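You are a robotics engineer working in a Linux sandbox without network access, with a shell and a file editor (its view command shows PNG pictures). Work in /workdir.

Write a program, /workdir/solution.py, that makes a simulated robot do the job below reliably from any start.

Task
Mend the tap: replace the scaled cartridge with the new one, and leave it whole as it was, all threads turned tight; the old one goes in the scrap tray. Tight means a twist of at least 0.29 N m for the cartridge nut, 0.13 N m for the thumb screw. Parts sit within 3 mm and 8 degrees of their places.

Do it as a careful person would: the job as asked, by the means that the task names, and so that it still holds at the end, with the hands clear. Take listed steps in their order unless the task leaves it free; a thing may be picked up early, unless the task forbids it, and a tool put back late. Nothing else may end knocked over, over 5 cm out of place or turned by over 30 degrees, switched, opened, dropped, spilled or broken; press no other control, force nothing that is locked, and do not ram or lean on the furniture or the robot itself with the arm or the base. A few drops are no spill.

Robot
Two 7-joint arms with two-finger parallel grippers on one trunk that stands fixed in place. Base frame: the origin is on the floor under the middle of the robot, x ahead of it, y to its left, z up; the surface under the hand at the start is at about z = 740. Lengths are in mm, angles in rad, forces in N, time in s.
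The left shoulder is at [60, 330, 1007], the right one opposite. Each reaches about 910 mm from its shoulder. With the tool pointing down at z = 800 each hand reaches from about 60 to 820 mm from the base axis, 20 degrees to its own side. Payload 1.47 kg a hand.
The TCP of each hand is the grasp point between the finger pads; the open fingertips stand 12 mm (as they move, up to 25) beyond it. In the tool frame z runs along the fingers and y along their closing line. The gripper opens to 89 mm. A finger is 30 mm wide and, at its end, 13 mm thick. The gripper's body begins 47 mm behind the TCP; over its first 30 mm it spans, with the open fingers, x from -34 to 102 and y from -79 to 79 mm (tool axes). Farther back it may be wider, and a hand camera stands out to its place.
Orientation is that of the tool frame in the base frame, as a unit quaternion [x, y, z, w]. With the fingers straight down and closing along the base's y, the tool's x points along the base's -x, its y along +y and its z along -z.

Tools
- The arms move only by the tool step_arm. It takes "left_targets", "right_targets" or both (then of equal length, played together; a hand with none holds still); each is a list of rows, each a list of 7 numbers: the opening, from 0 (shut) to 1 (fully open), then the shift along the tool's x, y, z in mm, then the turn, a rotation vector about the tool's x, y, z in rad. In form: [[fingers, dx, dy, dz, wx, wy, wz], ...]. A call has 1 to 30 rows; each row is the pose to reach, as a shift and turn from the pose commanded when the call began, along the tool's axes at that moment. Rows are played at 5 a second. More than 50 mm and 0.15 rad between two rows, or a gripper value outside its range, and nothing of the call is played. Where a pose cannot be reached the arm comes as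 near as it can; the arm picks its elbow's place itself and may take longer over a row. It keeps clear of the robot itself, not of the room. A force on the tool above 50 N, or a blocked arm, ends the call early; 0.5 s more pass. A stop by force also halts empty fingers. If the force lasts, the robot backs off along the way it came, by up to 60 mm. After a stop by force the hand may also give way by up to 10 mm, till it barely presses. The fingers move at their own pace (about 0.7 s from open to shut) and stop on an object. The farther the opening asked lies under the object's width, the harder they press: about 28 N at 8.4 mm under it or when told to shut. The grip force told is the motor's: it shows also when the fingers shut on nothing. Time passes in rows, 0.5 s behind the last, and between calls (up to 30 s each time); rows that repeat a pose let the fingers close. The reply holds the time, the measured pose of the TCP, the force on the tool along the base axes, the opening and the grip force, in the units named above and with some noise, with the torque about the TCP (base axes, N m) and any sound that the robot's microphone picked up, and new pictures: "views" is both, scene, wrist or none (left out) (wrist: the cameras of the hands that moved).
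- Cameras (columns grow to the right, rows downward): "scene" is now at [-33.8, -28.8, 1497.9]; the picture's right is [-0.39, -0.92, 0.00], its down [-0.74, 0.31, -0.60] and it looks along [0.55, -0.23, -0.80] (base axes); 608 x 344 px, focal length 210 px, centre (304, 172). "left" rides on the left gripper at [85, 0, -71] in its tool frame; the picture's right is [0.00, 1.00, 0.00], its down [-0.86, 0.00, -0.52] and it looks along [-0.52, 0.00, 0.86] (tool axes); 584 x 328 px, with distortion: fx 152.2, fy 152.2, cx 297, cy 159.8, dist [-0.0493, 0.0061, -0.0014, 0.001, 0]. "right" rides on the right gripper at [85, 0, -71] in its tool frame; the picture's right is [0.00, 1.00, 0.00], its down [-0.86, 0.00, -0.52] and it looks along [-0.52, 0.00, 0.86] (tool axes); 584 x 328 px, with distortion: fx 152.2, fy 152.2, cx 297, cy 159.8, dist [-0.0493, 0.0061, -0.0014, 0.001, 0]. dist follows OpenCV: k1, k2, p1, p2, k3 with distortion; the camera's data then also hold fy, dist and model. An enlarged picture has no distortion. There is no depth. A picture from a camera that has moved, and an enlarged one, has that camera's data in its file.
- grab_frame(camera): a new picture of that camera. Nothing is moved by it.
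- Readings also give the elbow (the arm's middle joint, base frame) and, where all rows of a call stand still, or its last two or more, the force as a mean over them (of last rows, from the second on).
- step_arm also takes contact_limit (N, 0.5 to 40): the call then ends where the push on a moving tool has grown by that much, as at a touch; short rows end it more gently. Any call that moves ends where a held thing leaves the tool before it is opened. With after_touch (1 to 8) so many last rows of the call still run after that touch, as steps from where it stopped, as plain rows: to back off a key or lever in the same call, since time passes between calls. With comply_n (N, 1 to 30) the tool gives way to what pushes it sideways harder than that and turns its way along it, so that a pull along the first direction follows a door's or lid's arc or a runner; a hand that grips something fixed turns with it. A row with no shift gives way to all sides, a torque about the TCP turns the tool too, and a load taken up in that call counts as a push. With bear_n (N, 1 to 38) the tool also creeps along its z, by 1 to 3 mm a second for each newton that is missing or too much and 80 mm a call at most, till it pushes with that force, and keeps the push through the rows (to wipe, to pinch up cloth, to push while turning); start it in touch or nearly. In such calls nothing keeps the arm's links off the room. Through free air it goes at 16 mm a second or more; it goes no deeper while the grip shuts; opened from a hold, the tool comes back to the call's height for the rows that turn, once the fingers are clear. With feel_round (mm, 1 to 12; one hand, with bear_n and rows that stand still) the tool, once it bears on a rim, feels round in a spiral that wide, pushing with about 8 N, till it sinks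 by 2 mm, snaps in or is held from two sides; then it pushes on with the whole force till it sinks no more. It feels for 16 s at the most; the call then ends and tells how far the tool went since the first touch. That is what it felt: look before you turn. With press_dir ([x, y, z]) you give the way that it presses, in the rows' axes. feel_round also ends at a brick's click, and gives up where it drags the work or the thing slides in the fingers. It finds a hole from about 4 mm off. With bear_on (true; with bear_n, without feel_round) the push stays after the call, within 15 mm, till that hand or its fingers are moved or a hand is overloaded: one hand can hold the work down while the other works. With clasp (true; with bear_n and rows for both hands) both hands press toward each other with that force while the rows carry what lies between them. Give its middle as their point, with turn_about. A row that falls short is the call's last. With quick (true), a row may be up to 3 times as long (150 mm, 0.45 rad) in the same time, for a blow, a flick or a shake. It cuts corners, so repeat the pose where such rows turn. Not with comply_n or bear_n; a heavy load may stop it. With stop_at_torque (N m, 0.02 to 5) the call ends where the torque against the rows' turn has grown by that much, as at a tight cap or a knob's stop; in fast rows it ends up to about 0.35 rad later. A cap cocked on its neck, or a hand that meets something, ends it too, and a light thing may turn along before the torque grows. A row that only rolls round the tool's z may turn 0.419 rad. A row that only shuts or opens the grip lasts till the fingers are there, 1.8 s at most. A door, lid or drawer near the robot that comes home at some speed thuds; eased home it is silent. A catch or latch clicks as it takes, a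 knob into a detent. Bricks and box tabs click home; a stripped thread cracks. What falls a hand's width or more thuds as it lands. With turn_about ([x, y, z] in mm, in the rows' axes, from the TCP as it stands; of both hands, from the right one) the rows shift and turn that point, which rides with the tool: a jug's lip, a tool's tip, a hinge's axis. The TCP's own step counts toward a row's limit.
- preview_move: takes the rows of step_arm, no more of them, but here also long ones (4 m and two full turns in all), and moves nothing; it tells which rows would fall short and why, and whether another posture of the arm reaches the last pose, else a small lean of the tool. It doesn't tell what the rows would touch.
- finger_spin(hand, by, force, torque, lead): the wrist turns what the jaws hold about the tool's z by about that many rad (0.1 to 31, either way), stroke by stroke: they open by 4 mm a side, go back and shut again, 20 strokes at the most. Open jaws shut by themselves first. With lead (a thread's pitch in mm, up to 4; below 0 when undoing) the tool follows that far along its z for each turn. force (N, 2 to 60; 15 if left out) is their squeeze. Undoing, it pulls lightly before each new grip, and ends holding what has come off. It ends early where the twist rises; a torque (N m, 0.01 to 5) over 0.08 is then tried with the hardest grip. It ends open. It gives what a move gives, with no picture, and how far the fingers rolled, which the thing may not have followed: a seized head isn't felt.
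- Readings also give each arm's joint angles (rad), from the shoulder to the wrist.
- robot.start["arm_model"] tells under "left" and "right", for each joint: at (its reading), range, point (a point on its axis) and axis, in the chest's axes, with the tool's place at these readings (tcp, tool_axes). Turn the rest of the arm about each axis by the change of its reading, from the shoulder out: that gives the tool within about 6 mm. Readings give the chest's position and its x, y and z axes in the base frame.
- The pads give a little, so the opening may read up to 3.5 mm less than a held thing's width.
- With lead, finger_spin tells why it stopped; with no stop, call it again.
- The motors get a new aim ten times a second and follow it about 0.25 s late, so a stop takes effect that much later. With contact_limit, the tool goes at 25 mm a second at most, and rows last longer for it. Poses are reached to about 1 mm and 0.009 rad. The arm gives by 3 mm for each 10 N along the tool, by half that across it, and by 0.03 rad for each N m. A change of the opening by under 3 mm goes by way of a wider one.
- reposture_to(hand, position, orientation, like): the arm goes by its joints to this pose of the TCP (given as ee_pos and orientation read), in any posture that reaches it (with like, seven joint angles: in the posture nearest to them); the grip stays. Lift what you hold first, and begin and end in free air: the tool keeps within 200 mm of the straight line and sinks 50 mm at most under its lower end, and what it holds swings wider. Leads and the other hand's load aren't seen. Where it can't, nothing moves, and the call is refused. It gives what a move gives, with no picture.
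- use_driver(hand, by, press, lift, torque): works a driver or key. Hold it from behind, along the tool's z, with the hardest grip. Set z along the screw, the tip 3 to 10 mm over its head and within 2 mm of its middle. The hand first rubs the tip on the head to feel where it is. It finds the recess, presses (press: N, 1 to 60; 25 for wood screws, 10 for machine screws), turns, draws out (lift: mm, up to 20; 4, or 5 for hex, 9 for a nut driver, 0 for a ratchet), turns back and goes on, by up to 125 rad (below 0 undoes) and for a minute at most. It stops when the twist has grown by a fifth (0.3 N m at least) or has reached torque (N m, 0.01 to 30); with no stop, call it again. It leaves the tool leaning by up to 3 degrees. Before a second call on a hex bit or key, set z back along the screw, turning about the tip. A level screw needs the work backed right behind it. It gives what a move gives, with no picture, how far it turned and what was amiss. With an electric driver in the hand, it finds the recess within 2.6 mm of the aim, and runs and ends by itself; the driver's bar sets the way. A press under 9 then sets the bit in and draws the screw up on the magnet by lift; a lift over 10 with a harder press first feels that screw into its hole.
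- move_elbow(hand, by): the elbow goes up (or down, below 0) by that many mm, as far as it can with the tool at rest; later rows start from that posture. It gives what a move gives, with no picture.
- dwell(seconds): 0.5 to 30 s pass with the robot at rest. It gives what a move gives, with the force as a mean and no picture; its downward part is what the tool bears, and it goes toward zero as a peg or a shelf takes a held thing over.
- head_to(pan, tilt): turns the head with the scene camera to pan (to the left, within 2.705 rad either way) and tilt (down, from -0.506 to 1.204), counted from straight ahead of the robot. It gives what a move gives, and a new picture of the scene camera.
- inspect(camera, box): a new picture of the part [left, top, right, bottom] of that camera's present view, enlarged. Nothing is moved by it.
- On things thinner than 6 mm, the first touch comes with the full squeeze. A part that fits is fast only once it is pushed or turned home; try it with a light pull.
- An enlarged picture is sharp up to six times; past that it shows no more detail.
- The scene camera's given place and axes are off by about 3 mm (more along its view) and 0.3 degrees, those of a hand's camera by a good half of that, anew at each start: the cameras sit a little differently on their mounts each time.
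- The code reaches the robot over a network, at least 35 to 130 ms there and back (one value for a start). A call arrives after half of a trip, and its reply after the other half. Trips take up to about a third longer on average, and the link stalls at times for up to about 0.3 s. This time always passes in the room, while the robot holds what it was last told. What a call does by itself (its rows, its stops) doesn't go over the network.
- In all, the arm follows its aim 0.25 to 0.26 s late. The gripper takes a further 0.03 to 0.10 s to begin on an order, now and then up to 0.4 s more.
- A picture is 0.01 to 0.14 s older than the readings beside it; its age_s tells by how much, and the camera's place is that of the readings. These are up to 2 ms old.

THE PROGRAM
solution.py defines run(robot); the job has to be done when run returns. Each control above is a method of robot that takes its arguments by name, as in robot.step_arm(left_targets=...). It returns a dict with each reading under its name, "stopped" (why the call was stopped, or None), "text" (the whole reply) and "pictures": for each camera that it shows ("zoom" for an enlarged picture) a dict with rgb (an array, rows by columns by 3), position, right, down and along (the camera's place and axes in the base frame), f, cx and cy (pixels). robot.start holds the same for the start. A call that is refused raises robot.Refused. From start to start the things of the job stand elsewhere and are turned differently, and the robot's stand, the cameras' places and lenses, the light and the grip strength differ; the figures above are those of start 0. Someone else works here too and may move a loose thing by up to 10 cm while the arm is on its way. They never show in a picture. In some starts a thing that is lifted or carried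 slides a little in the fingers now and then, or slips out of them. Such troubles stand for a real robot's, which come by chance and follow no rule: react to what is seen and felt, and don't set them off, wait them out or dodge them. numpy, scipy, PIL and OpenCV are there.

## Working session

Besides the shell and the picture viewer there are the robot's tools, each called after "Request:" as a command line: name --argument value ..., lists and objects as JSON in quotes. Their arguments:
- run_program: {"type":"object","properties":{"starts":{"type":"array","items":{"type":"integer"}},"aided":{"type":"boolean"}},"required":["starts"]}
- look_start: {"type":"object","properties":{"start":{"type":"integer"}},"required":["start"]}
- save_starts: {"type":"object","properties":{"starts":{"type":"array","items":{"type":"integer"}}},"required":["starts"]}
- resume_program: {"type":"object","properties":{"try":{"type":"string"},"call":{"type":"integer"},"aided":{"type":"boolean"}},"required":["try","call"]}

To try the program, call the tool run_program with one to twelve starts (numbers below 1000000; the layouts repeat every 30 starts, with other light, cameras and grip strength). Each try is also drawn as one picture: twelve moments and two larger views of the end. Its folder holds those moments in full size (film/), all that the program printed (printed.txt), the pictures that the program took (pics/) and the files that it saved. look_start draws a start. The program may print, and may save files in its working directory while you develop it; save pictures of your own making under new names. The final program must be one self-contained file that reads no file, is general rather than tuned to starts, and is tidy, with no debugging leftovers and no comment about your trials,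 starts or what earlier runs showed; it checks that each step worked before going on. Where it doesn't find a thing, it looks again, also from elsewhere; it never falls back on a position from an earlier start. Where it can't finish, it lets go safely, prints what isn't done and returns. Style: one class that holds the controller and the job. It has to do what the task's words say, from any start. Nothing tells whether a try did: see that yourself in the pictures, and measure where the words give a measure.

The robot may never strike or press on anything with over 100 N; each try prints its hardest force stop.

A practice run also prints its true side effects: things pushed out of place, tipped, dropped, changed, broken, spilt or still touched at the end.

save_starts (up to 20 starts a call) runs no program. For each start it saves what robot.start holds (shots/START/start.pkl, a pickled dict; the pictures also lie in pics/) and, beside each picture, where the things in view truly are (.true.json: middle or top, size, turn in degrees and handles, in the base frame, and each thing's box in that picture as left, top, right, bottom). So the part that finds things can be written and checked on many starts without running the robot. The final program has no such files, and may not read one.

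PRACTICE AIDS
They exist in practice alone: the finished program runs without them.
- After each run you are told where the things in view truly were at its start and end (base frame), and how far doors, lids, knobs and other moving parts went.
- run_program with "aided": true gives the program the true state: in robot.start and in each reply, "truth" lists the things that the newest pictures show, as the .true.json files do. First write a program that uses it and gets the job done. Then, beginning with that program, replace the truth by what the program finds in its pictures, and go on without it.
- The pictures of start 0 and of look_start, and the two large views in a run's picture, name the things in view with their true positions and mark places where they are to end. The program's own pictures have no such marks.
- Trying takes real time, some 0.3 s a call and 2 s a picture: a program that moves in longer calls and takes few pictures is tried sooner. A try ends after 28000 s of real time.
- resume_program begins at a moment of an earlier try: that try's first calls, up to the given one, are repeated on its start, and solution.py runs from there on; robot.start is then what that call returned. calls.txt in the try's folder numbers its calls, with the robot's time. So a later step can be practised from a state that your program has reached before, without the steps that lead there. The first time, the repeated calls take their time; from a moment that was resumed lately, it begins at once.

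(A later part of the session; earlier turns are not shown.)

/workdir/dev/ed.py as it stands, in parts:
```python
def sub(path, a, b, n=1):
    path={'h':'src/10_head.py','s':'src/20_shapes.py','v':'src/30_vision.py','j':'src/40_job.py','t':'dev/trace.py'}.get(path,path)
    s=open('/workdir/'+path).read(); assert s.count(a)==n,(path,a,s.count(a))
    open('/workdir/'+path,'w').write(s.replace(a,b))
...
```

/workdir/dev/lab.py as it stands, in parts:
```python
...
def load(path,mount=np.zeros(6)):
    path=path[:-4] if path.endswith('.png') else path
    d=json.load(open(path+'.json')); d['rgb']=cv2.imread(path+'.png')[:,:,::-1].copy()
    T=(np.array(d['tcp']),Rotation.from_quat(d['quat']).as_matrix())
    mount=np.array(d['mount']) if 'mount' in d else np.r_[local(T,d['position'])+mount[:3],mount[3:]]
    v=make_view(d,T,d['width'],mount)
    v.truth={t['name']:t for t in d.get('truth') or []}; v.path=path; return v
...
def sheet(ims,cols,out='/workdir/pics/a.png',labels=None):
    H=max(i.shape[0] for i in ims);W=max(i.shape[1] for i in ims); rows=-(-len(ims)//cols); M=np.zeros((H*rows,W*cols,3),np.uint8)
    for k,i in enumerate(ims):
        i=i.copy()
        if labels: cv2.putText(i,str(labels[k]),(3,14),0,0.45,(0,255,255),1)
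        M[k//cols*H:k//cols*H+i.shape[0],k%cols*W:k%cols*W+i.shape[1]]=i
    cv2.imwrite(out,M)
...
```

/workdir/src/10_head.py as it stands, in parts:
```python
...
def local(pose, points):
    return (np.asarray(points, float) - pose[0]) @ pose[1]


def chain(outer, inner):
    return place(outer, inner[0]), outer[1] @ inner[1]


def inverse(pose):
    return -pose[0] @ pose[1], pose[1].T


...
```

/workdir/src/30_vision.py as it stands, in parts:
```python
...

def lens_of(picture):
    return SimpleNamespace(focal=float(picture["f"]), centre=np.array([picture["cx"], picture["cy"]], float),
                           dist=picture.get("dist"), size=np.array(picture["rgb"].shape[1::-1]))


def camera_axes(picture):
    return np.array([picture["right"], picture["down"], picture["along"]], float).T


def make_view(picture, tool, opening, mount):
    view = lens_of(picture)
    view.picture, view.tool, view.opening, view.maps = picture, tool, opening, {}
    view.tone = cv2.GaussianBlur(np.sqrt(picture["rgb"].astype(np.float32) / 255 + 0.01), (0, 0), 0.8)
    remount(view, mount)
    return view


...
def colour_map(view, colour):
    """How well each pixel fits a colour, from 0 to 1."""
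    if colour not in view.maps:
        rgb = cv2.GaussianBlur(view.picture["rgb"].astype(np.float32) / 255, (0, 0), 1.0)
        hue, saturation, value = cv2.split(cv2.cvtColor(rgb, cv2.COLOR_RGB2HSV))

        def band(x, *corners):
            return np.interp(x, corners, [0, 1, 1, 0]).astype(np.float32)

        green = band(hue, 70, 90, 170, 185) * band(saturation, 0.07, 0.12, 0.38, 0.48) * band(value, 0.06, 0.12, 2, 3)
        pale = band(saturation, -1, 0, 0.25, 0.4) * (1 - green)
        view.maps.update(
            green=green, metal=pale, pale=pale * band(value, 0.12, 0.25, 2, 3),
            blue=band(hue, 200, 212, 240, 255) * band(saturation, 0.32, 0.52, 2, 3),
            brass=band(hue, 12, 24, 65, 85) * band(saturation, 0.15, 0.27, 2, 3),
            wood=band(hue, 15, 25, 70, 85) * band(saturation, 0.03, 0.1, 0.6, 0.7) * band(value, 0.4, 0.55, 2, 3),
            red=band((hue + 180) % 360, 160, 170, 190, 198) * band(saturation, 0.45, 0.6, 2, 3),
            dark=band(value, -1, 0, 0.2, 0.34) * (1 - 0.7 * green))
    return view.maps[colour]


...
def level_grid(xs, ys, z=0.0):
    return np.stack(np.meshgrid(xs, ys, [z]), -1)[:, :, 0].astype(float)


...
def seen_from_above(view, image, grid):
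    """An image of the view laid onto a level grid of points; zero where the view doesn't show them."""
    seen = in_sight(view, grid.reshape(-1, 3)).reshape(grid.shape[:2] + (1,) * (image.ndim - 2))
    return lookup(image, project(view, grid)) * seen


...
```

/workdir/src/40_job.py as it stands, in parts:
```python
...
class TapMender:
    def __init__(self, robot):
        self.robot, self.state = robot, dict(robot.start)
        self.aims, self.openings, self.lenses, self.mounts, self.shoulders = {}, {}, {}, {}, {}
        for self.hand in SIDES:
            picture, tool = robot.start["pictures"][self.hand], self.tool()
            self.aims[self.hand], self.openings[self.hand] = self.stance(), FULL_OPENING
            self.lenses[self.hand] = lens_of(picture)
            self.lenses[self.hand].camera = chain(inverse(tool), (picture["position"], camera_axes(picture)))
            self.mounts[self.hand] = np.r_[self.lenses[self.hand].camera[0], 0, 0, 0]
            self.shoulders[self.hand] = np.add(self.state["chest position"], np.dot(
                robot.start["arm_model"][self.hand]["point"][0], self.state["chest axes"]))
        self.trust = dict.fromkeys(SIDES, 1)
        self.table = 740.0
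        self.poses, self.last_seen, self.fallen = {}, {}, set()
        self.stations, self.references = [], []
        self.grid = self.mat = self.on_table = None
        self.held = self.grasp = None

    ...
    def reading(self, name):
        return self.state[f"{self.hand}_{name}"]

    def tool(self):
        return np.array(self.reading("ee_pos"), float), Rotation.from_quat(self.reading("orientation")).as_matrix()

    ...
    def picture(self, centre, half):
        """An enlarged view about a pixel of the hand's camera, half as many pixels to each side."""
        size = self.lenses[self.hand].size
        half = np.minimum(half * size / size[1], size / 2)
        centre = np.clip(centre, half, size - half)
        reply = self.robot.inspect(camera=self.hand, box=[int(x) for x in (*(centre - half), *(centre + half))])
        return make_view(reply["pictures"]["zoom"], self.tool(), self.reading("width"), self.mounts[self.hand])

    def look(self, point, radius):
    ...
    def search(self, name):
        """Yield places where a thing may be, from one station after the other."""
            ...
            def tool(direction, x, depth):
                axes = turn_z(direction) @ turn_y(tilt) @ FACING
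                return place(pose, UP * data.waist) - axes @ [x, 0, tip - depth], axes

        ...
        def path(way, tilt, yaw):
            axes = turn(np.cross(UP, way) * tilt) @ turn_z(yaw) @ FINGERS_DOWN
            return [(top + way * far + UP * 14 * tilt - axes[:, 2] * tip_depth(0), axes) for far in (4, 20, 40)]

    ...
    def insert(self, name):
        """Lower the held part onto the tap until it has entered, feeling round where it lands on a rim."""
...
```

```bash
cd /workdir && cat dev/build.sh dev/trace.py dev/drop.py dev/ed.py dev/lg.sh dev/t13.py dev/lab.py dev/off.py; cat dev/sum.py
```

```text
#!/bin/bash
# build.sh [final | experiment files...]
cd /workdir
if [ "$1" = final ]; then cat src/*.py > solution.py; else cat src/*.py dev/trace.py "$@" > solution.py; fi
python3 -c "import ast;ast.parse(open('solution.py').read())" && wc -l solution.py


# ======================= development tracing =======================
import json, time, traceback, functools
np.set_printoptions(precision=1, suppress=True, linewidth=200)
TRUE = {'screw':'thumb screw','lever':'tap lever','dome':'cover dome','nut':'cartridge nut','new':'new cartridge','old':'scaled cartridge','tray':'scrap tray','board':'tap kit board'}
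LOG = open('log.txt','w',buffering=1); G = SimpleNamespace(job=None,depth=0,n=0,truth={},view=None,fresh={},hook=None,limit=2500)
def log(*a): print('%4.0f'%(G.job.state['t'] if G.job else 0),' '*G.depth+' '.join(str(x) for x in a),file=LOG)
def note(rep):
    for t in rep.get('truth') or []: G.truth[t['name']]=t; G.fresh[t['name']]=G.n
def fmt(x):
    if isinstance(x,tuple) and len(x)==2 and isinstance(x[1],np.ndarray) and x[1].shape==(3,3):
        return '(%s ln%.2f x%.2f z%.2f)'%(np.asarray(x[0]),lean(x),bearing(x[1][:,0]),bearing(x[1][:,2]))
    if isinstance(x,(float,np.floating)): return '%.2f'%x
    if isinstance(x,(list,tuple)): return '['+' '.join(fmt(y) for y in x)+']'
    if isinstance(x,SimpleNamespace): return 'v%d'%getattr(x,'n',-1)
    return str(x)
def versus(name,pose):
    t=G.truth.get(TRUE.get(name))
    if not t or pose is None: return ''
    c=place(pose,{'lever':[34,0,8.5],'new':[1.5,0,33],'old':[1.5,0,33],'screw':[0,0,12.5],'dome':[0,0,18],'nut':[0,0,11],'tray':[0,0,15],'board':[0,0,14.5]}[name])
    return 'ERR%s tilt %d/%d dyaw %d age %d'%(c-t['centre'],np.degrees(lean(pose)),t['tilt'],np.degrees(wrap(bearing(pose[1][:,0])-np.radians(t['yaw']-90))),G.n-G.fresh[TRUE[name]])
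_spot=spot
def spot(views,solid,poses,shifts,*a,**k):
    t0=time.process_time(); r=_spot(views,solid,poses,shifts,*a,**k); name=next((n for n,s in SHAPES.items() if s is solid),'stem')
    if not getattr(G,'inner',0) and not getattr(G,'quiet',0): log('spot',name,fmt(views),len(poses),fmt(r),versus(name,r[0]) if name in TRUE else '','%.1fs'%(time.process_time()-t0))
    FITS.write(json.dumps(dict(name=name,views=[getattr(v,'n',-1) for v in views],p=np.asarray(r[0][0]).tolist(),R=r[0][1].tolist(),score=r[1]))+'\n')
    return r
FITS=open('fits.jsonl','w',buffering=1)
_any=spot_any_way
def spot_any_way(views,name,*a):
    t0=time.process_time(); G.inner=1; r=_any(views,name,*a); G.inner=0; log('any',name,fmt(views),fmt(r),versus(name,r[0]),'%.1fs'%(time.process_time()-t0)); return r
_key=turn_to_key
def turn_to_key(*a):
    r=_key(*a); log('key',fmt(r),versus('new',r[0])); return r
def traced(name):
    f=getattr(TapMender,name)
    @functools.wraps(f)
    def g(self,*a,**k):
        log('>',name,self.hand[0],*[fmt(x) for x in a if name!='is_bare']); G.depth+=1
        if name=='calibrate': G.quiet=1
        try: r=f(self,*a,**k)
        except Exception as e:
            G.depth-=1; G.quiet=0; log('!',name,repr(e)[:200]); raise
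        G.depth-=1; extra=''
        if name=='calibrate': G.quiet=0; extra=fmt(self.poses['body'])+str(self.mounts[self.hand]*[1,1,1,1e3,1e3,1e3])+versus('screw',self.poses['screw'])
        if name=='in_hand': extra=fmt(self.grasp)+versus(self.held,chain(self.tool(),self.grasp))
        if name=='locate': extra=versus(a[0],r)
        if name=='examine': extra=versus(a[0],r[0])
        if r is not None or extra: log('<',name,fmt(r),extra)
        return r
    setattr(TapMender,name,g)
for _n in 'survey calibrate prepare set_aside unwind put_in_socket put_in_tray scrap_old put_on locate examine drag watch_tap in_hand pick_up lift let_go set_down park lower_into find_socket park_screw unscrew pull_tight twist_now screw_home insert sits make_safe is_bare find_tray'.split():
    if hasattr(TapMender,_n): traced(_n)
_call=TapMender.call
def call(self,control,**k):
    G.job=self
    if self.state['t']>G.limit: raise SystemError('too long')
    r=_call(self,control,**k); note(r); h=self.hand; rows=k.get(h+'_targets')
    ex={a:b for a,b in r.items() if a not in('stopped','text','t','pictures','truth') and not a.startswith(('left_','right_','chest','head')) and 'allow a turn' not in a}
    s=self.stance(); G.prev=getattr(G,'want',None)
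    if control!='dwell': log('.',control if not rows else len(rows),h[0],s[:3],'t%.2f y%.2f'%(np.hypot(*s[3:5]),s[5]),np.array(self.reading('joint angles')),'F',self.reading('ft_force'),'Mz',self.reading('moment')[2],'w',self.reading('width'),self.reading('grasp_force'),
        {a:b for a,b in k.items() if a not in (h+'_targets','views')} or '',(r['stopped'] or '')[:100],str(ex)[:300] if ex else '')
    if G.hook: G.hook(self)
    return r
TapMender.call=call
_picture=TapMender.picture
def picture(self,*a):
    robot=self.robot
    class Spy:
        def inspect(s,**k): r=robot.inspect(**k); G.n+=1; note(r); s.truth=r.get('truth'); return r
    self.robot=spy=Spy()
    try: v=_picture(self,*a)
    finally: self.robot=robot
    v.n=G.n; d={x:(b.tolist() if hasattr(b,'tolist') else b) for x,b in v.picture.items() if x!='rgb'}
    d.update(hand=self.hand,truth=spy.truth,tcp=v.tool[0].tolist(),quat=self.reading('orientation'),width=v.opening,mount=self.mounts[self.hand].tolist(),
             poses={n:[np.asarray(p[0]).tolist(),p[1].tolist()] for n,p in self.poses.items()},held=self.held,grasp=self.held and [self.grasp[0].tolist(),self.grasp[1].tolist()])
    cv2.imwrite('v%03d.png'%G.n,v.picture['rgb'][:,:,::-1]); json.dump(d,open('v%03d.json'%G.n,'w')); return v
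TapMender.picture=picture
def run(robot):
    note(robot.start); t0=time.process_time()
    try:
        job=TapMender(robot); G.job=job
        globals().get('experiment',TapMender.work)(job)
    except Exception: log(traceback.format_exc()); print(traceback.format_exc()[-400:])
    print('t %.0f cpu %.0f pics %d'%(job.state['t'],time.process_time()-t0,G.n))


G.limit = 2100; G.rng = np.random.default_rng(); G.dropped = {}; G.chance = 0.035
_play = TapMender.play
def play(self, stances, **guards):
    if self.held and not guards and len(stances) > 4 and G.dropped.get(self.held, 0) < 1 and self.state['t'] < 1500:
        hit = np.flatnonzero(G.rng.random(min(len(stances), 27)) < G.chance)
        if len(hit):
            k = hit[0]; G.dropped[self.held] = G.dropped.get(self.held, 0) + 1; name = self.held
            batch = (list(stances) + stances[-1:] * 3)[:k + 2]; rows = self.rows(batch)
            for row in rows[k:]: row[0] = (PARTS[name].width + 8) / FULL_OPENING
            self.call("step_arm", **{f"{self.hand}_targets": rows}, views="none"); self.follow(batch[-1], True)
            self.call("dwell", seconds=1.5)
            note(self.robot.grab_frame(camera='scene')); t = G.truth[TRUE[name]]
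            log('DROP', name, 'from', place(self.tool(), self.grasp[0]), 'to', t['centre'], 'tilt', t['tilt'], 'tap', self.poses['body'][0])
            self.lose_part()
    return _play(self, stances, **guards)
TapMender.play = play
def sub(path, a, b, n=1):
    path={'h':'src/10_head.py','s':'src/20_shapes.py','v':'src/30_vision.py','j':'src/40_job.py','t':'dev/trace.py'}.get(path,path)
    s=open('/workdir/'+path).read(); assert s.count(a)==n,(path,a,s.count(a))
    open('/workdir/'+path,'w').write(s.replace(a,b))
def cut(path,a,b,new=''):
    path={'h':'src/10_head.py','s':'src/20_shapes.py','v':'src/30_vision.py','j':'src/40_job.py','t':'dev/trace.py'}.get(path,path)
    s=open('/workdir/'+path).read(); assert s.count(a)==1,(a,s.count(a)); i=s.index(a); j=s.index(b,i+1)
    open('/workdir/'+path,'w').write(s[:i]+new+s[j:])
#!/bin/bash
# lg.sh run from to [grep -v pattern]
awk -v a=$2 -v b=$3 '$1>=a && $1<=b' /workdir/runs/$1/log.txt | sed -e 's/the force on the tool changed by as much as was asked.*/TOUCH/' -e "s/{'contact_limit': \([0-9.]*\)}/cl\1/" -e 's/stopped in row \([0-9]*\) ([a-z]* hand):/r\1/' -e 's/ tilt / t/' -e 's/ age 0//' -e 's/  */ /g' -e 's/\[ /[/g' -e "s/left hand out of reach, approached as far as the arm can/OOR/" | grep -v "${4:-^$}" | cut -c1-${W:-190}
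exec(open('/workdir/dev/lab.py').read())
import pickle
rows=[]
for f in glob.glob('/workdir/shots/*/start.pkl'):
    s=pickle.load(open(f,'rb'))
    for h in ('left','right'):
        rgb=cv2.blur(s['pictures'][h]['rgb'].astype(np.float32)/255,(3,3)); H,S,V=cv2.split(cv2.cvtColor(rgb,cv2.COLOR_RGB2HSV))
        m=(H>75)&(H<195)&(S>.12)&(S<.65)&(V>.15); c=np.median(rgb[m]/rgb[m][:,1:2],0)
        g=cv2.cvtColor(s['pictures'][h]['rgb'],cv2.COLOR_RGB2GRAY).astype(np.float32)
        hp=g-cv2.medianBlur(g,3); noise=np.std(hp[cv2.erode(m.astype(np.uint8),np.ones((7,7)))>0])
        sharp=np.percentile(np.abs(cv2.Laplacian(cv2.GaussianBlur(g,(0,0),.6),-1)),99)
        rows.append((int(f.split('/')[-2]),h,c[0],c[2],np.median(V[m]),np.median(H[m]),np.median(S[m]),m.mean(),noise,sharp,s['pictures'][h]['rgb']))
A=np.array([r[2:10] for r in rows]); print('r/g b/g V H S share noise sharp'); print(np.percentile(A,[0,2,10,50,90,98,100],axis=0))
print([r[:10] for r in rows if r[0]==50])
print('corr L/R',np.corrcoef(A[0::2,0],A[1::2,0])[0,1],np.corrcoef(A[0::2,2],A[1::2,2])[0,1])
pick=[rows[i] for k in (0,1,2) for i in (np.argmin(A[:,k]),np.argmax(A[:,k]))]+[rows[np.argmax(A[:,6])],rows[np.argmin(A[:,7])],rows[np.argmin(A[:,5])]]
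sheet([r[-1][::-1,::-1,::-1] for r in pick],3,labels=['%d %s %.2f %.2f %.2f'%r[:5] for r in pick])
pickle.dump([r[:10] for r in rows],open('/tmp/casts.pkl','wb'))
import json,glob,os,sys
for f in sorted(glob.glob('/workdir/src/[1-3]*.py')): exec(open(f).read())
def load(path,mount=np.zeros(6)):
    path=path[:-4] if path.endswith('.png') else path
    d=json.load(open(path+'.json')); d['rgb']=cv2.imread(path+'.png')[:,:,::-1].copy()
    T=(np.array(d['tcp']),Rotation.from_quat(d['quat']).as_matrix())
    mount=np.array(d['mount']) if 'mount' in d else np.r_[local(T,d['position'])+mount[:3],mount[3:]]
    v=make_view(d,T,d['width'],mount)
    v.truth={t['name']:t for t in d.get('truth') or []}; v.path=path; return v
def draw(v,things,sc=2,crop=None,rot=True):
    im=cv2.resize(v.picture['rgb'][:,:,::-1],None,fx=sc,fy=sc,interpolation=cv2.INTER_CUBIC); allp=[]
    for i,(s,p) in enumerate(things):
        pts,n=contour(v,s,p,things[:i]+things[i+1:]); px=(project(v,place(p,pts))+0.5)*sc-0.5; allp+=list(px)
        for q in px: cv2.circle(im,(int(q[0]*16),int(q[1]*16)),10,(255,0,255),-1,cv2.LINE_AA,4)
    if crop and allp:
        c=np.mean(allp,0).astype(int); x0=int(np.clip(c[0]-crop[0]//2,0,max(0,im.shape[1]-crop[0]))); y0=int(np.clip(c[1]-crop[1]//2,0,max(0,im.shape[0]-crop[1]))); im=im[y0:y0+crop[1],x0:x0+crop[0]]
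    return im[::-1,::-1].copy() if rot else im
def sheet(ims,cols,out='/workdir/pics/a.png',labels=None):
    H=max(i.shape[0] for i in ims);W=max(i.shape[1] for i in ims); rows=-(-len(ims)//cols); M=np.zeros((H*rows,W*cols,3),np.uint8)
    for k,i in enumerate(ims):
        i=i.copy()
        if labels: cv2.putText(i,str(labels[k]),(3,14),0,0.45,(0,255,255),1)
        M[k//cols*H:k//cols*H+i.shape[0],k%cols*W:k%cols*W+i.shape[1]]=i
    cv2.imwrite(out,M)
np.set_printoptions(precision=2,suppress=True,linewidth=170)
exec(open('/workdir/dev/lab.py').read())
exec(open('/workdir/src/40_job.py').read())
import pickle
def job_at(run,n):
    s=int(run.split('start')[1])%30
    R=SimpleNamespace(start=pickle.load(open(f'/workdir/shots/{s}/start.pkl','rb')))
    job=TapMender(R); d=json.load(open(f'/workdir/runs/{run}/v{n:03d}.json')); job.hand=d['hand']
    job.poses={k:(np.array(p),np.array(r)) for k,(p,r) in d['poses'].items()}; job.table=job.poses['body'][0][2]
    job.held=d['held']; job.grasp=d['grasp'] and tuple(np.array(x) for x in d['grasp']); job.mounts[job.hand]=np.array(d['mount'])
    job.state[job.hand+'_ee_pos']=d['tcp']; job.state[job.hand+'_orientation']=d['quat']; job.state[job.hand+'_width']=d['width']
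    job.aims[job.hand]=job.stance_for(job.tool())
    return job
def view(run,n): return load(f'/workdir/runs/{run}/v{n:03d}')
def fits(run): return [json.loads(l) for l in open(f'/workdir/runs/{run}/fits.jsonl')]
def P(f): return np.array(f['p']),np.array(f['R'])
import sys,re,glob,numpy as np
for f in sorted(glob.glob(f'/workdir/runs/{sys.argv[1]}_start*/log.txt')):
    L=open(f).read().split('\n'); q=[np.array(m[1].split(),float) for l in L for m in [re.search(r' y\S+ \[([^\]]*)\] F',l)] if m]
    q=np.array(q); errs=[l for l in L if re.match(r'\s*\d+ ! ',l) or 'DROP' in l]
    print(f.split('/')[-2],'max q2 %.1f q3 %.1f'%(np.abs(q[:,1]).max(),np.abs(q[:,2]).max()),'unwind',sum('> unwind' in l for l in L),'oor',sum('out of reach' in l and 'move_elbow' not in l for l in L),'picks',sum('> pick_up' in l for l in L),'feel',sum('feel_round' in l for l in L),'lower',sum('> lower_into' in l for l in L), open(f.replace('log.txt','printed.txt')).read().strip().split('\n')[-2][:60])
    for e in errs: print('    ',re.sub(r'\s+',' ',e).replace('RuntimeError','')[:150])
```

```bash
cd /workdir && cat > dev/t14.py <<'EOF'
exec(open('/workdir/dev/lab.py').read())
import pickle
rows=[]
MAT=np.array([0.80,1,0.83])
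def mask(rgb,a,b,s0,s1):
    H,S,V=cv2.split(cv2.cvtColor(rgb,cv2.COLOR_RGB2HSV)); return (H>a)&(H<b)&(S>s0)&(S<s1)&(V>.15)
for f in glob.glob('/workdir/shots/*/start.pkl'):
    s=pickle.load(open(f,'rb'))
    for h in ('left','right'):
        p=s['pictures'][h]
        rgb=cv2.blur(p['rgb'].astype(np.float32)/255,(3,3))
        m=mask(rgb,75,195,.12,.65); c=np.median(rgb[m],0)
        T=(np.array(s[h+'_ee_pos']),Rotation.from_quat(s[h+'_orientation']).as_matrix())
        v=make_view(p,T,88,np.r_[local(T,p['position']),0,0,0])
        g=seen_from_above(v,rgb,level_grid(np.arange(380,600,4),np.arange(-450,500,4),740)).astype(np.float32)
        m2=mask(g,75,195,.1,.65); c2=np.median(g[m2],0)
        rows.append((int(f.split('/')[-2]),h,m.mean(),m2.mean(),*(c/c[1]-c2/c2[1])[[0,2]],c[1],c2[1],c2[0]/c2[1],c2[2]/c2[1]))
A=np.array([r[2:] for r in rows]); print(np.percentile(A,[0,2,10,50,90,98,100],axis=0))
i=np.argsort(-np.abs(A[:,2:4]).max(1))[:6]
for k in i: print(rows[k][:2],A[k])
EOF
python3 dev/t14.py; sed -n 1,60p runs/024_start50/log.txt | grep -v ' \. ' | cut -c1-200
```

```text
[[ 0.13  0.45 -0.04 -0.03  0.36  0.3   0.67  0.75]
 [ 0.16  0.47 -0.03 -0.02  0.37  0.33  0.71  0.76]
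 [ 0.19  0.51 -0.02 -0.01  0.41  0.38  0.75  0.78]
 [ 0.24  0.63 -0.01 -0.    0.49  0.48  0.8   0.84]
 [ 0.31  0.75  0.01  0.01  0.59  0.58  0.83  0.9 ]
 [ 0.38  0.8   0.02  0.02  0.68  0.67  0.86  0.95]
 [ 0.39  0.82  0.03  0.02  0.71  0.77  0.89  0.98]]
(15, 'left') [ 0.32  0.5  -0.04 -0.02  0.55  0.41  0.8   0.83]
(1027, 'right') [ 0.26  0.7   0.03 -0.    0.43  0.52  0.71  0.89]
(28, 'left') [ 0.38  0.47 -0.03 -0.02  0.47  0.37  0.8   0.81]
(1005, 'left') [ 0.22  0.48 -0.03 -0.01  0.5   0.43  0.84  0.8 ]
(1037, 'left') [ 0.22  0.54 -0.03 -0.02  0.59  0.43  0.8   0.78]
(29, 'left') [ 0.39  0.47 -0.03  0.    0.46  0.31  0.79  0.87]
   0 > survey r
  13  spot body [v1] 5 [([444.3 -49.9 740. ] ln0.00 x-3.14 z-0.99) 0.27]  0.2s
  13  spot body [v1] 5 [([371.2   6.1 740. ] ln0.00 x-3.08 z-1.74) 0.15]  0.1s
  13  spot body [v1] 5 [([369.6   6.  740. ] ln0.00 x-3.08 z-1.43) 0.16]  0.2s
  13  spot body [v1] 5 [([ 620.8 -170.4  740. ] ln0.00 x3.09 z3.12) 0.14]  0.1s
  13  spot body [v1] 5 [([634.3  58.9 740. ] ln0.00 x-3.09 z-1.96) 0.12]  0.1s
  13  spot body [v1] 5 [([ 624.4 -286.2  740. ] ln0.00 x3.09 z2.92) 0.20]  0.1s
  13  spot body [v1] 5 [([635.6  60.1 740. ] ln0.00 x-3.06 z-2.47) 0.14]  0.1s
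  13  spot body [v1] 5 [([446.2 -50.8 740. ] ln0.00 x-3.10 z-0.95) 0.17]  0.2s
  17  spot body [v2] 5 [([444.7 -49.8 740. ] ln0.00 x-3.14 z-0.43) 0.28]  0.1s
  17  spot body [v2] 5 [([ 614.8 -236.9  740. ] ln0.00 x2.95 z1.62) 0.13]  0.1s
  17  spot body [v2] 5 [([ 625.5 -283.1  740. ] ln0.00 x3.11 z-0.18) 0.21]  0.1s
  17  spot body [v2] 5 [([ 624.5 -278.3  740. ] ln0.00 x3.08 z-0.44) 0.19]  0.1s
  17  spot body [v2] 5 [([ 621.5 -177.8  740. ] ln0.00 x2.92 z1.51) 0.11]  0.1s
  17  spot body [v2] 5 [([446.  -50.3 740. ] ln0.00 x3.12 z-1.39) 0.21]  0.1s
  17  spot body [v2] 5 [([ 608.7 -278.3  740. ] ln0.00 x2.86 z0.12) 0.18]  0.1s
  17  spot body [v2] 5 [([417.    8.1 740. ] ln0.00 x3.14 z-1.89) 0.11]  0.1s
  21  spot body [v3] 5 [([631.5  53.3 740. ] ln0.00 x3.10 z1.81) 0.19]  0.1s
  21  spot body [v3] 5 [([445.1 -49.7 740. ] ln0.00 x-3.14 z-1.35) 0.26]  0.1s
  21  spot body [v3] 5 [([631.4  51.4 740. ] ln0.00 x3.10 z2.63) 0.18]  0.1s
  21  spot body [v3] 5 [([447.2 -52.  740. ] ln0.00 x-3.08 z2.46) 0.15]  0.1s
  21  spot body [v3] 5 [([635.3  55.6 740. ] ln0.00 x-3.10 z1.35) 0.12]  0.1s
  21  spot body [v3] 5 [([360.2 225.  740. ] ln0.00 x-3.08 z0.34) 0.16]  0.1s
  21  spot body [v3] 5 [([445.    8.2 740. ] ln0.00 x-3.06 z0.72) 0.09]  0.1s
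  21  spot body [v3] 5 [([639.2 104.6 740. ] ln0.00 x2.97 z0.07) 0.08]  0.1s
  25  spot body [v4] 5 [([444.7 -49.5 740. ] ln0.00 x-3.14 z-0.69) 0.20]  0.2s
  25  spot body [v4] 5 [([630.8  52.1 740. ] ln0.00 x3.10 z-2.65) 0.24]  0.1s
  25  spot body [v4] 5 [([378.7   4.2 740. ] ln0.00 x-3.03 z1.43) 0.12]  0.1s
  25  spot body [v4] 5 [([310.8 222.4 740. ] ln0.00 x-3.08 z-0.19) 0.12]  0.1s
  25  spot body [v4] 5 [([ 629.7 -181.   740. ] ln0.00 x3.10 z0.53) 0.20]  0.1s
  25  spot body [v4] 5 [([753.8 415.8 740. ] ln0.00 x-2.67 z-0.07) 0.04]  0.1s
  25  spot body [v4] 5 [([ 629.7 -180.3  740. ] ln0.00 x3.10 z0.41) 0.21]  0.1s
  25  spot body [v4] 5 [([630.8  52.1 740. ] ln0.00 x3.10 z-2.67) 0.24]  0.1s
  25 ! survey RuntimeError('the tap was not found')
  25 > make_safe l
  29 > survey l
  39  spot body [v5] 5 [([444.6 -50.  740. ] ln0.00 x-3.14 z-0.66) 0.26]  0.2s
  39  spot body [v5] 5 [([372.    6.2 740. ] ln0.00 x-3.08 z-0.60) 0.15]  0.1s
  39  spot body [v5] 5 [([372.2   6.2 740. ] ln0.00 x-3.08 z-1.31) 0.15]  0.1s
  39  spot body [v5] 5 [([635.3  59.5 740. ] ln0.00 x-3.08 z-2.80) 0.13]  0.1s
  39  spot body [v5] 5 [([ 621.4 -173.9  740. ] ln0.00 x3.10 z2.04) 0.14]  0.2s
  39  spot body [v5] 5 [([634.2  59.6 740. ] ln0.00 x-3.05 z1.77) 0.13]  0.2s
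  39  spot body [v5] 5 [([ 624.3 -288.2  740. ] ln0.00 x3.07 z-2.67) 0.20]  0.2s
  39  spot body [v5] 5 [([ 619.9 -173.2  740. ] ln0.00 x2.91 z1.34) 0.14]  0.2s
```

```bash
cd /workdir && python3 - <<'EOF'
import sys; sys.path.insert(0,'dev')
from ed import *
sub('v','''def make_view(picture, tool, opening, mount):
    view = lens_of(picture)
    view.picture, view.tool, view.opening, view.maps = picture, tool, opening, {}
''','''def hsv_of(rgb):
    return cv2.split(cv2.cvtColor(cv2.GaussianBlur(rgb.astype(np.float32) / 255, (0, 0), 1.0), cv2.COLOR_RGB2HSV))


def balance_of(picture):
    """The gains of red, green and blue that take a camera's colour cast off the green mat."""
    hue, saturation, value = hsv_of(picture["rgb"])
    mat = picture["rgb"][(hue > 75) & (hue < 195) & (saturation > 0.12) & (saturation < 0.65) & (value > 0.15)]
    return MAT_COLOUR / np.median(mat / mat[:, 1:2], axis=0) if len(mat) > 3000 else np.ones(3)


def make_view(picture, tool, opening, mount, balance):
    view = lens_of(picture)
    view.picture, view.tool, view.opening, view.balance, view.maps = picture, tool, opening, balance, {}
''')
sub('v','''        rgb = cv2.GaussianBlur(view.picture["rgb"].astype(np.float32) / 255, (0, 0), 1.0)
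        hue, saturation, value = cv2.split(cv2.cvtColor(rgb, cv2.COLOR_RGB2HSV))
''','''        hue, saturation, value = hsv_of(np.minimum(view.picture["rgb"] * view.balance, 255 * view.balance.min()))
''')
sub('v','''def lens_of(picture):''','''MAT_COLOUR = np.array([0.8, 1.0, 0.83])


def lens_of(picture):''')
sub('j','''            self.lenses[self.hand] = lens_of(picture)
            self.lenses[self.hand].camera = chain(inverse(tool), (picture["position"], camera_axes(picture)))
            self.mounts[self.hand] = np.r_[self.lenses[self.hand].camera[0], 0, 0, 0]
''','''            lens = self.lenses[self.hand] = lens_of(picture)
            lens.camera = chain(inverse(tool), (picture["position"], camera_axes(picture)))
            lens.balance = balance_of(picture)
            self.mounts[self.hand] = np.r_[lens.camera[0], 0, 0, 0]
''')
sub('j','''        size = self.lenses[self.hand].size
        half = np.minimum(half * size / size[1], size / 2)
        centre = np.clip(centre, half, size - half)
''','''        lens = self.lenses[self.hand]
        half = np.minimum(half * lens.size / lens.size[1], lens.size / 2)
        centre = np.clip(centre, half, lens.size - half)
''')
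sub('j','''        return make_view(reply["pictures"]["zoom"], self.tool(), self.reading("width"), self.mounts[self.hand])
''','''        return make_view(reply["pictures"]["zoom"], self.tool(), self.reading("width"), self.mounts[self.hand],
                         lens.balance)
''')
sub('t',"d.update(hand=self.hand,","d.update(balance=v.balance.tolist(),hand=self.hand,")
sub('dev/lab.py',"    v=make_view(d,T,d['width'],mount)\n","""    import re,pickle
    m=re.search(r'start(\\d+)',path); f=m and f'/workdir/shots/{m[1]}/start.pkl'
    bal=np.array(d['balance']) if 'balance' in d else balance_of(pickle.load(open(f,'rb'))['pictures'][d['hand']]) if m and os.path.exists(f) and not os.environ.get('NOBAL') else np.ones(3)
    v=make_view(d,T,d['width'],mount,bal)
""")
EOF
cat > dev/t15.py <<'EOF'
exec(open('/workdir/dev/lab.py').read())
import pickle
ims=[];labels=[]
for n,h in ((50,'left'),(1007,'right'),(1055,'left'),(1044,'left'),(1011,'left'),(1038,'left')):
    s=pickle.load(open(f'/workdir/shots/{n}/start.pkl','rb')); p=s['pictures'][h]
    T=(np.array(s[h+'_ee_pos']),Rotation.from_quat(s[h+'_orientation']).as_matrix())
    b=balance_of(p); v=make_view(p,T,88,np.r_[local(T,p['position']),0,0,0],b)
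    out=np.zeros(p['rgb'].shape)
    for c,col in dict(green=(0,120,0),metal=(150,150,150),blue=(0,0,255),red=(255,0,0),wood=(255,200,0)).items(): out+=colour_map(v,c)[...,None]*col
    ims+=[p['rgb'][::-1,::-1,::-1],np.minimum(p['rgb']*b,255*b.min()).astype(np.uint8)[::-1,::-1,::-1],np.clip(out,0,255).astype(np.uint8)[::-1,::-1,::-1]]; labels+=[f'{n}{h}',str(b),'']
sheet([i[40:260,40:544] for i in ims],3,labels=labels)
EOF
python3 dev/t15.py
```

```text
(no output)
```

View /workdir/pics/a.png

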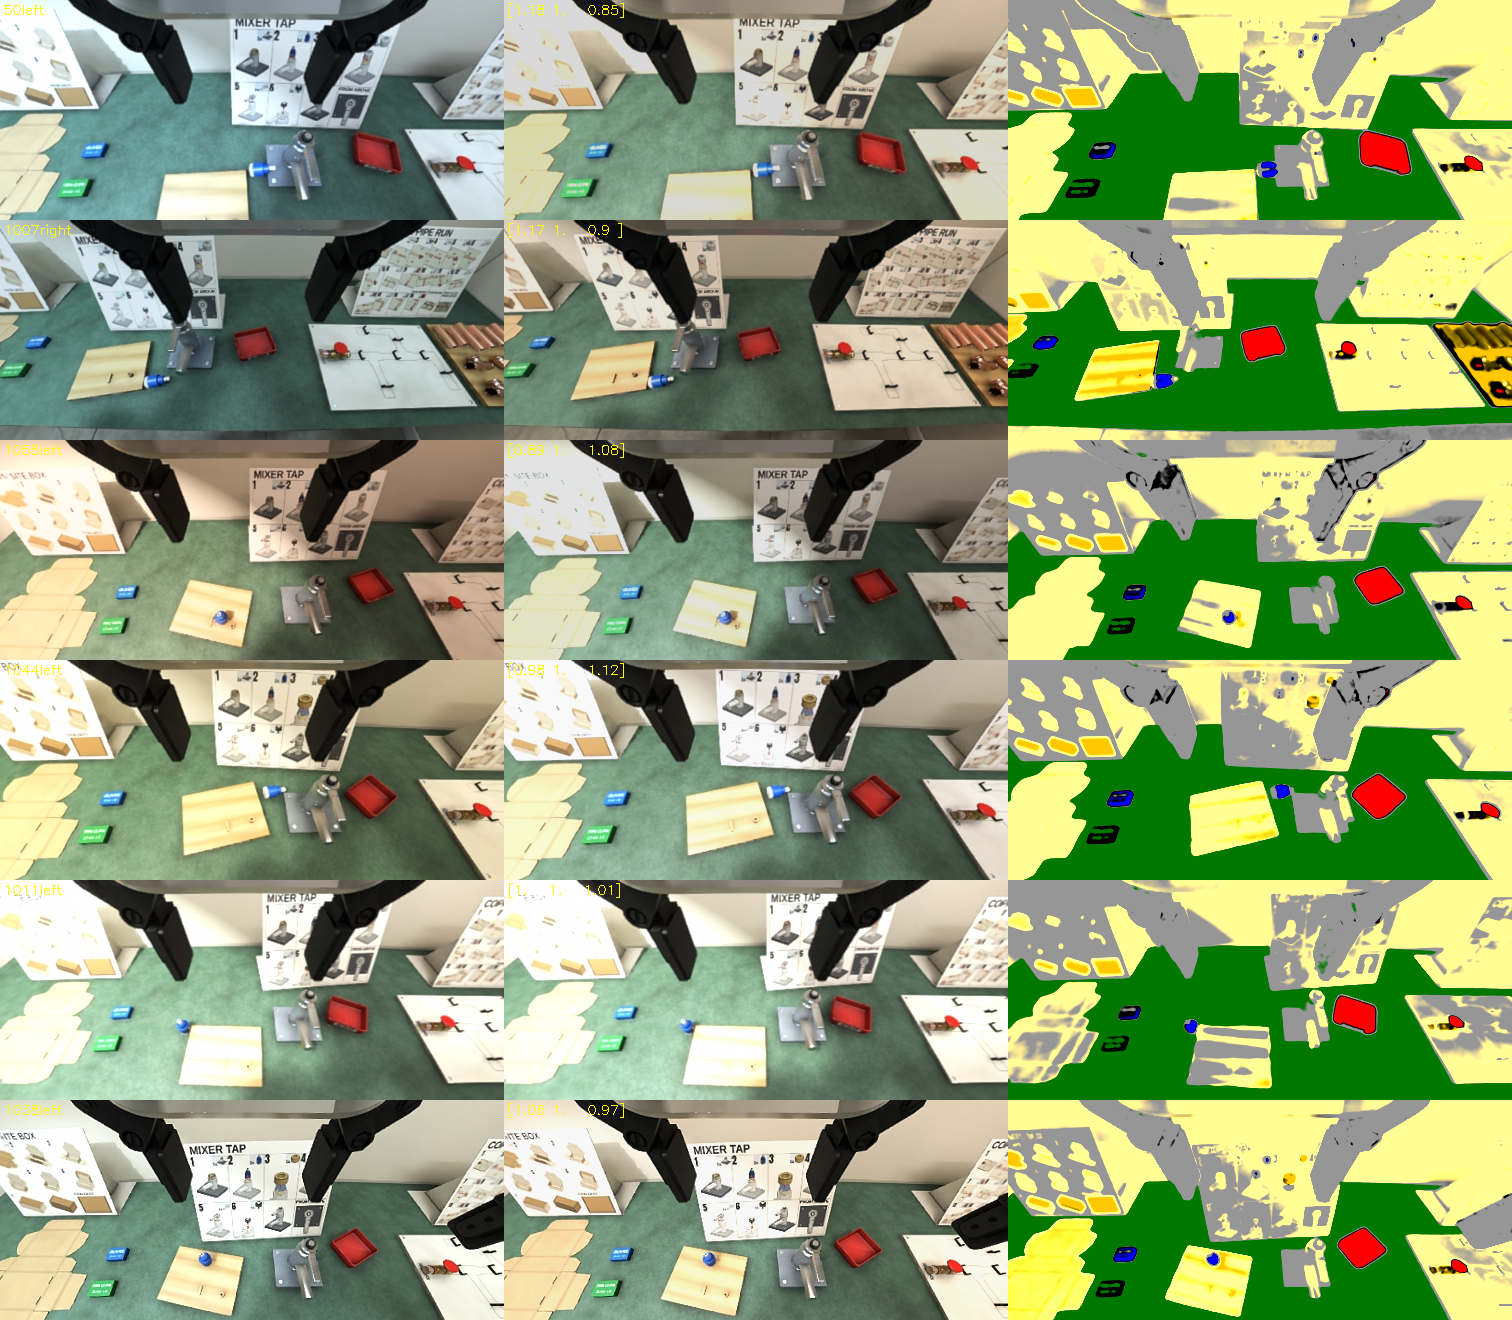

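```bash
cd /workdir && python3 - <<'EOF'
import sys; sys.path.insert(0,'dev')
from ed import *
sub('v','''        pale = band(saturation, -1, 0, 0.25, 0.4) * (1 - green)
''','''        pale = band(saturation, -1, 0, 0.25, 0.4) * (1 - green)
        glare = band(view.picture["rgb"][..., 1], 240, 252, 256, 257)
        wood = band(hue, 15, 25, 70, 85) * band(saturation, 0.03, 0.1, 0.6, 0.7) * band(value, 0.35, 0.5, 2, 3)
''')
sub('v','''            wood=band(hue, 15, 25, 70, 85) * band(saturation, 0.03, 0.1, 0.6, 0.7) * band(value, 0.4, 0.55, 2, 3),
''','''            wood=np.maximum(wood, glare * pale),
''')
EOF
grep -n 'DROP\|> put_on\| ! put_on' runs/024_start29/log.txt | cut -c1-170
```

```text
158: 200   DROP lever from [333.4 136.1 904.7] to [253.0, 192.0, 747.0] tilt 6 tap [446.9 100.3 740.5]
315: 429     DROP old from [ 469.4 -124.6  798.5] to [470.0, -126.0, 777.0] tilt 0 tap [446.9 100.3 740.5]
445: 583 > put_on r new
483: 624 > put_on l nut
498: 642   DROP nut from [421.6  68.1 903.2] to [379.0, 38.0, 762.0] tilt 38 tap [446.9 100.3 740.5]
500: 642 ! put_on RuntimeError('the cartridge nut slipped out of the fingers')
504: 644 > put_on l nut
626: 803 > put_on l dome
641: 822   DROP dome from [297.1  57.6 815.4] to [297.0, 57.0, 758.0] tilt 0 tap [446.9 100.3 740.5]
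643: 822 ! put_on RuntimeError('the cover dome slipped out of the fingers')
647: 824 > put_on l dome
717: 931 > put_on l lever
748: 953 ! put_on RuntimeError('the lever does not sit right')
752: 956 > put_on l lever
792:1004 ! put_on RuntimeError('the lever does not sit right')
796:1007 > put_on l lever
828:1029 ! put_on RuntimeError('the lever does not sit right')
832:1031 > put_on l lever
917:1100 ! put_on RuntimeError('the lever does not go on')
921:1104 > put_on l lever
952:1128 ! put_on RuntimeError('the lever does not sit right')
956:1130 > put_on l lever
987:1148 ! put_on RuntimeError('the lever does not sit right')
991:1151 > put_on l lever
1023:1171 ! put_on RuntimeError('the lever does not sit right')
1027:1174 > put_on l lever
1043:1184 ! put_on RuntimeError('the lever slipped out of the fingers')
1047:1187 > put_on l lever
1121:1416 ! put_on RuntimeError('the lever was not found')
1125:1424 > put_on l lever
1213:1690 ! put_on RuntimeError('the lever was not found')
```

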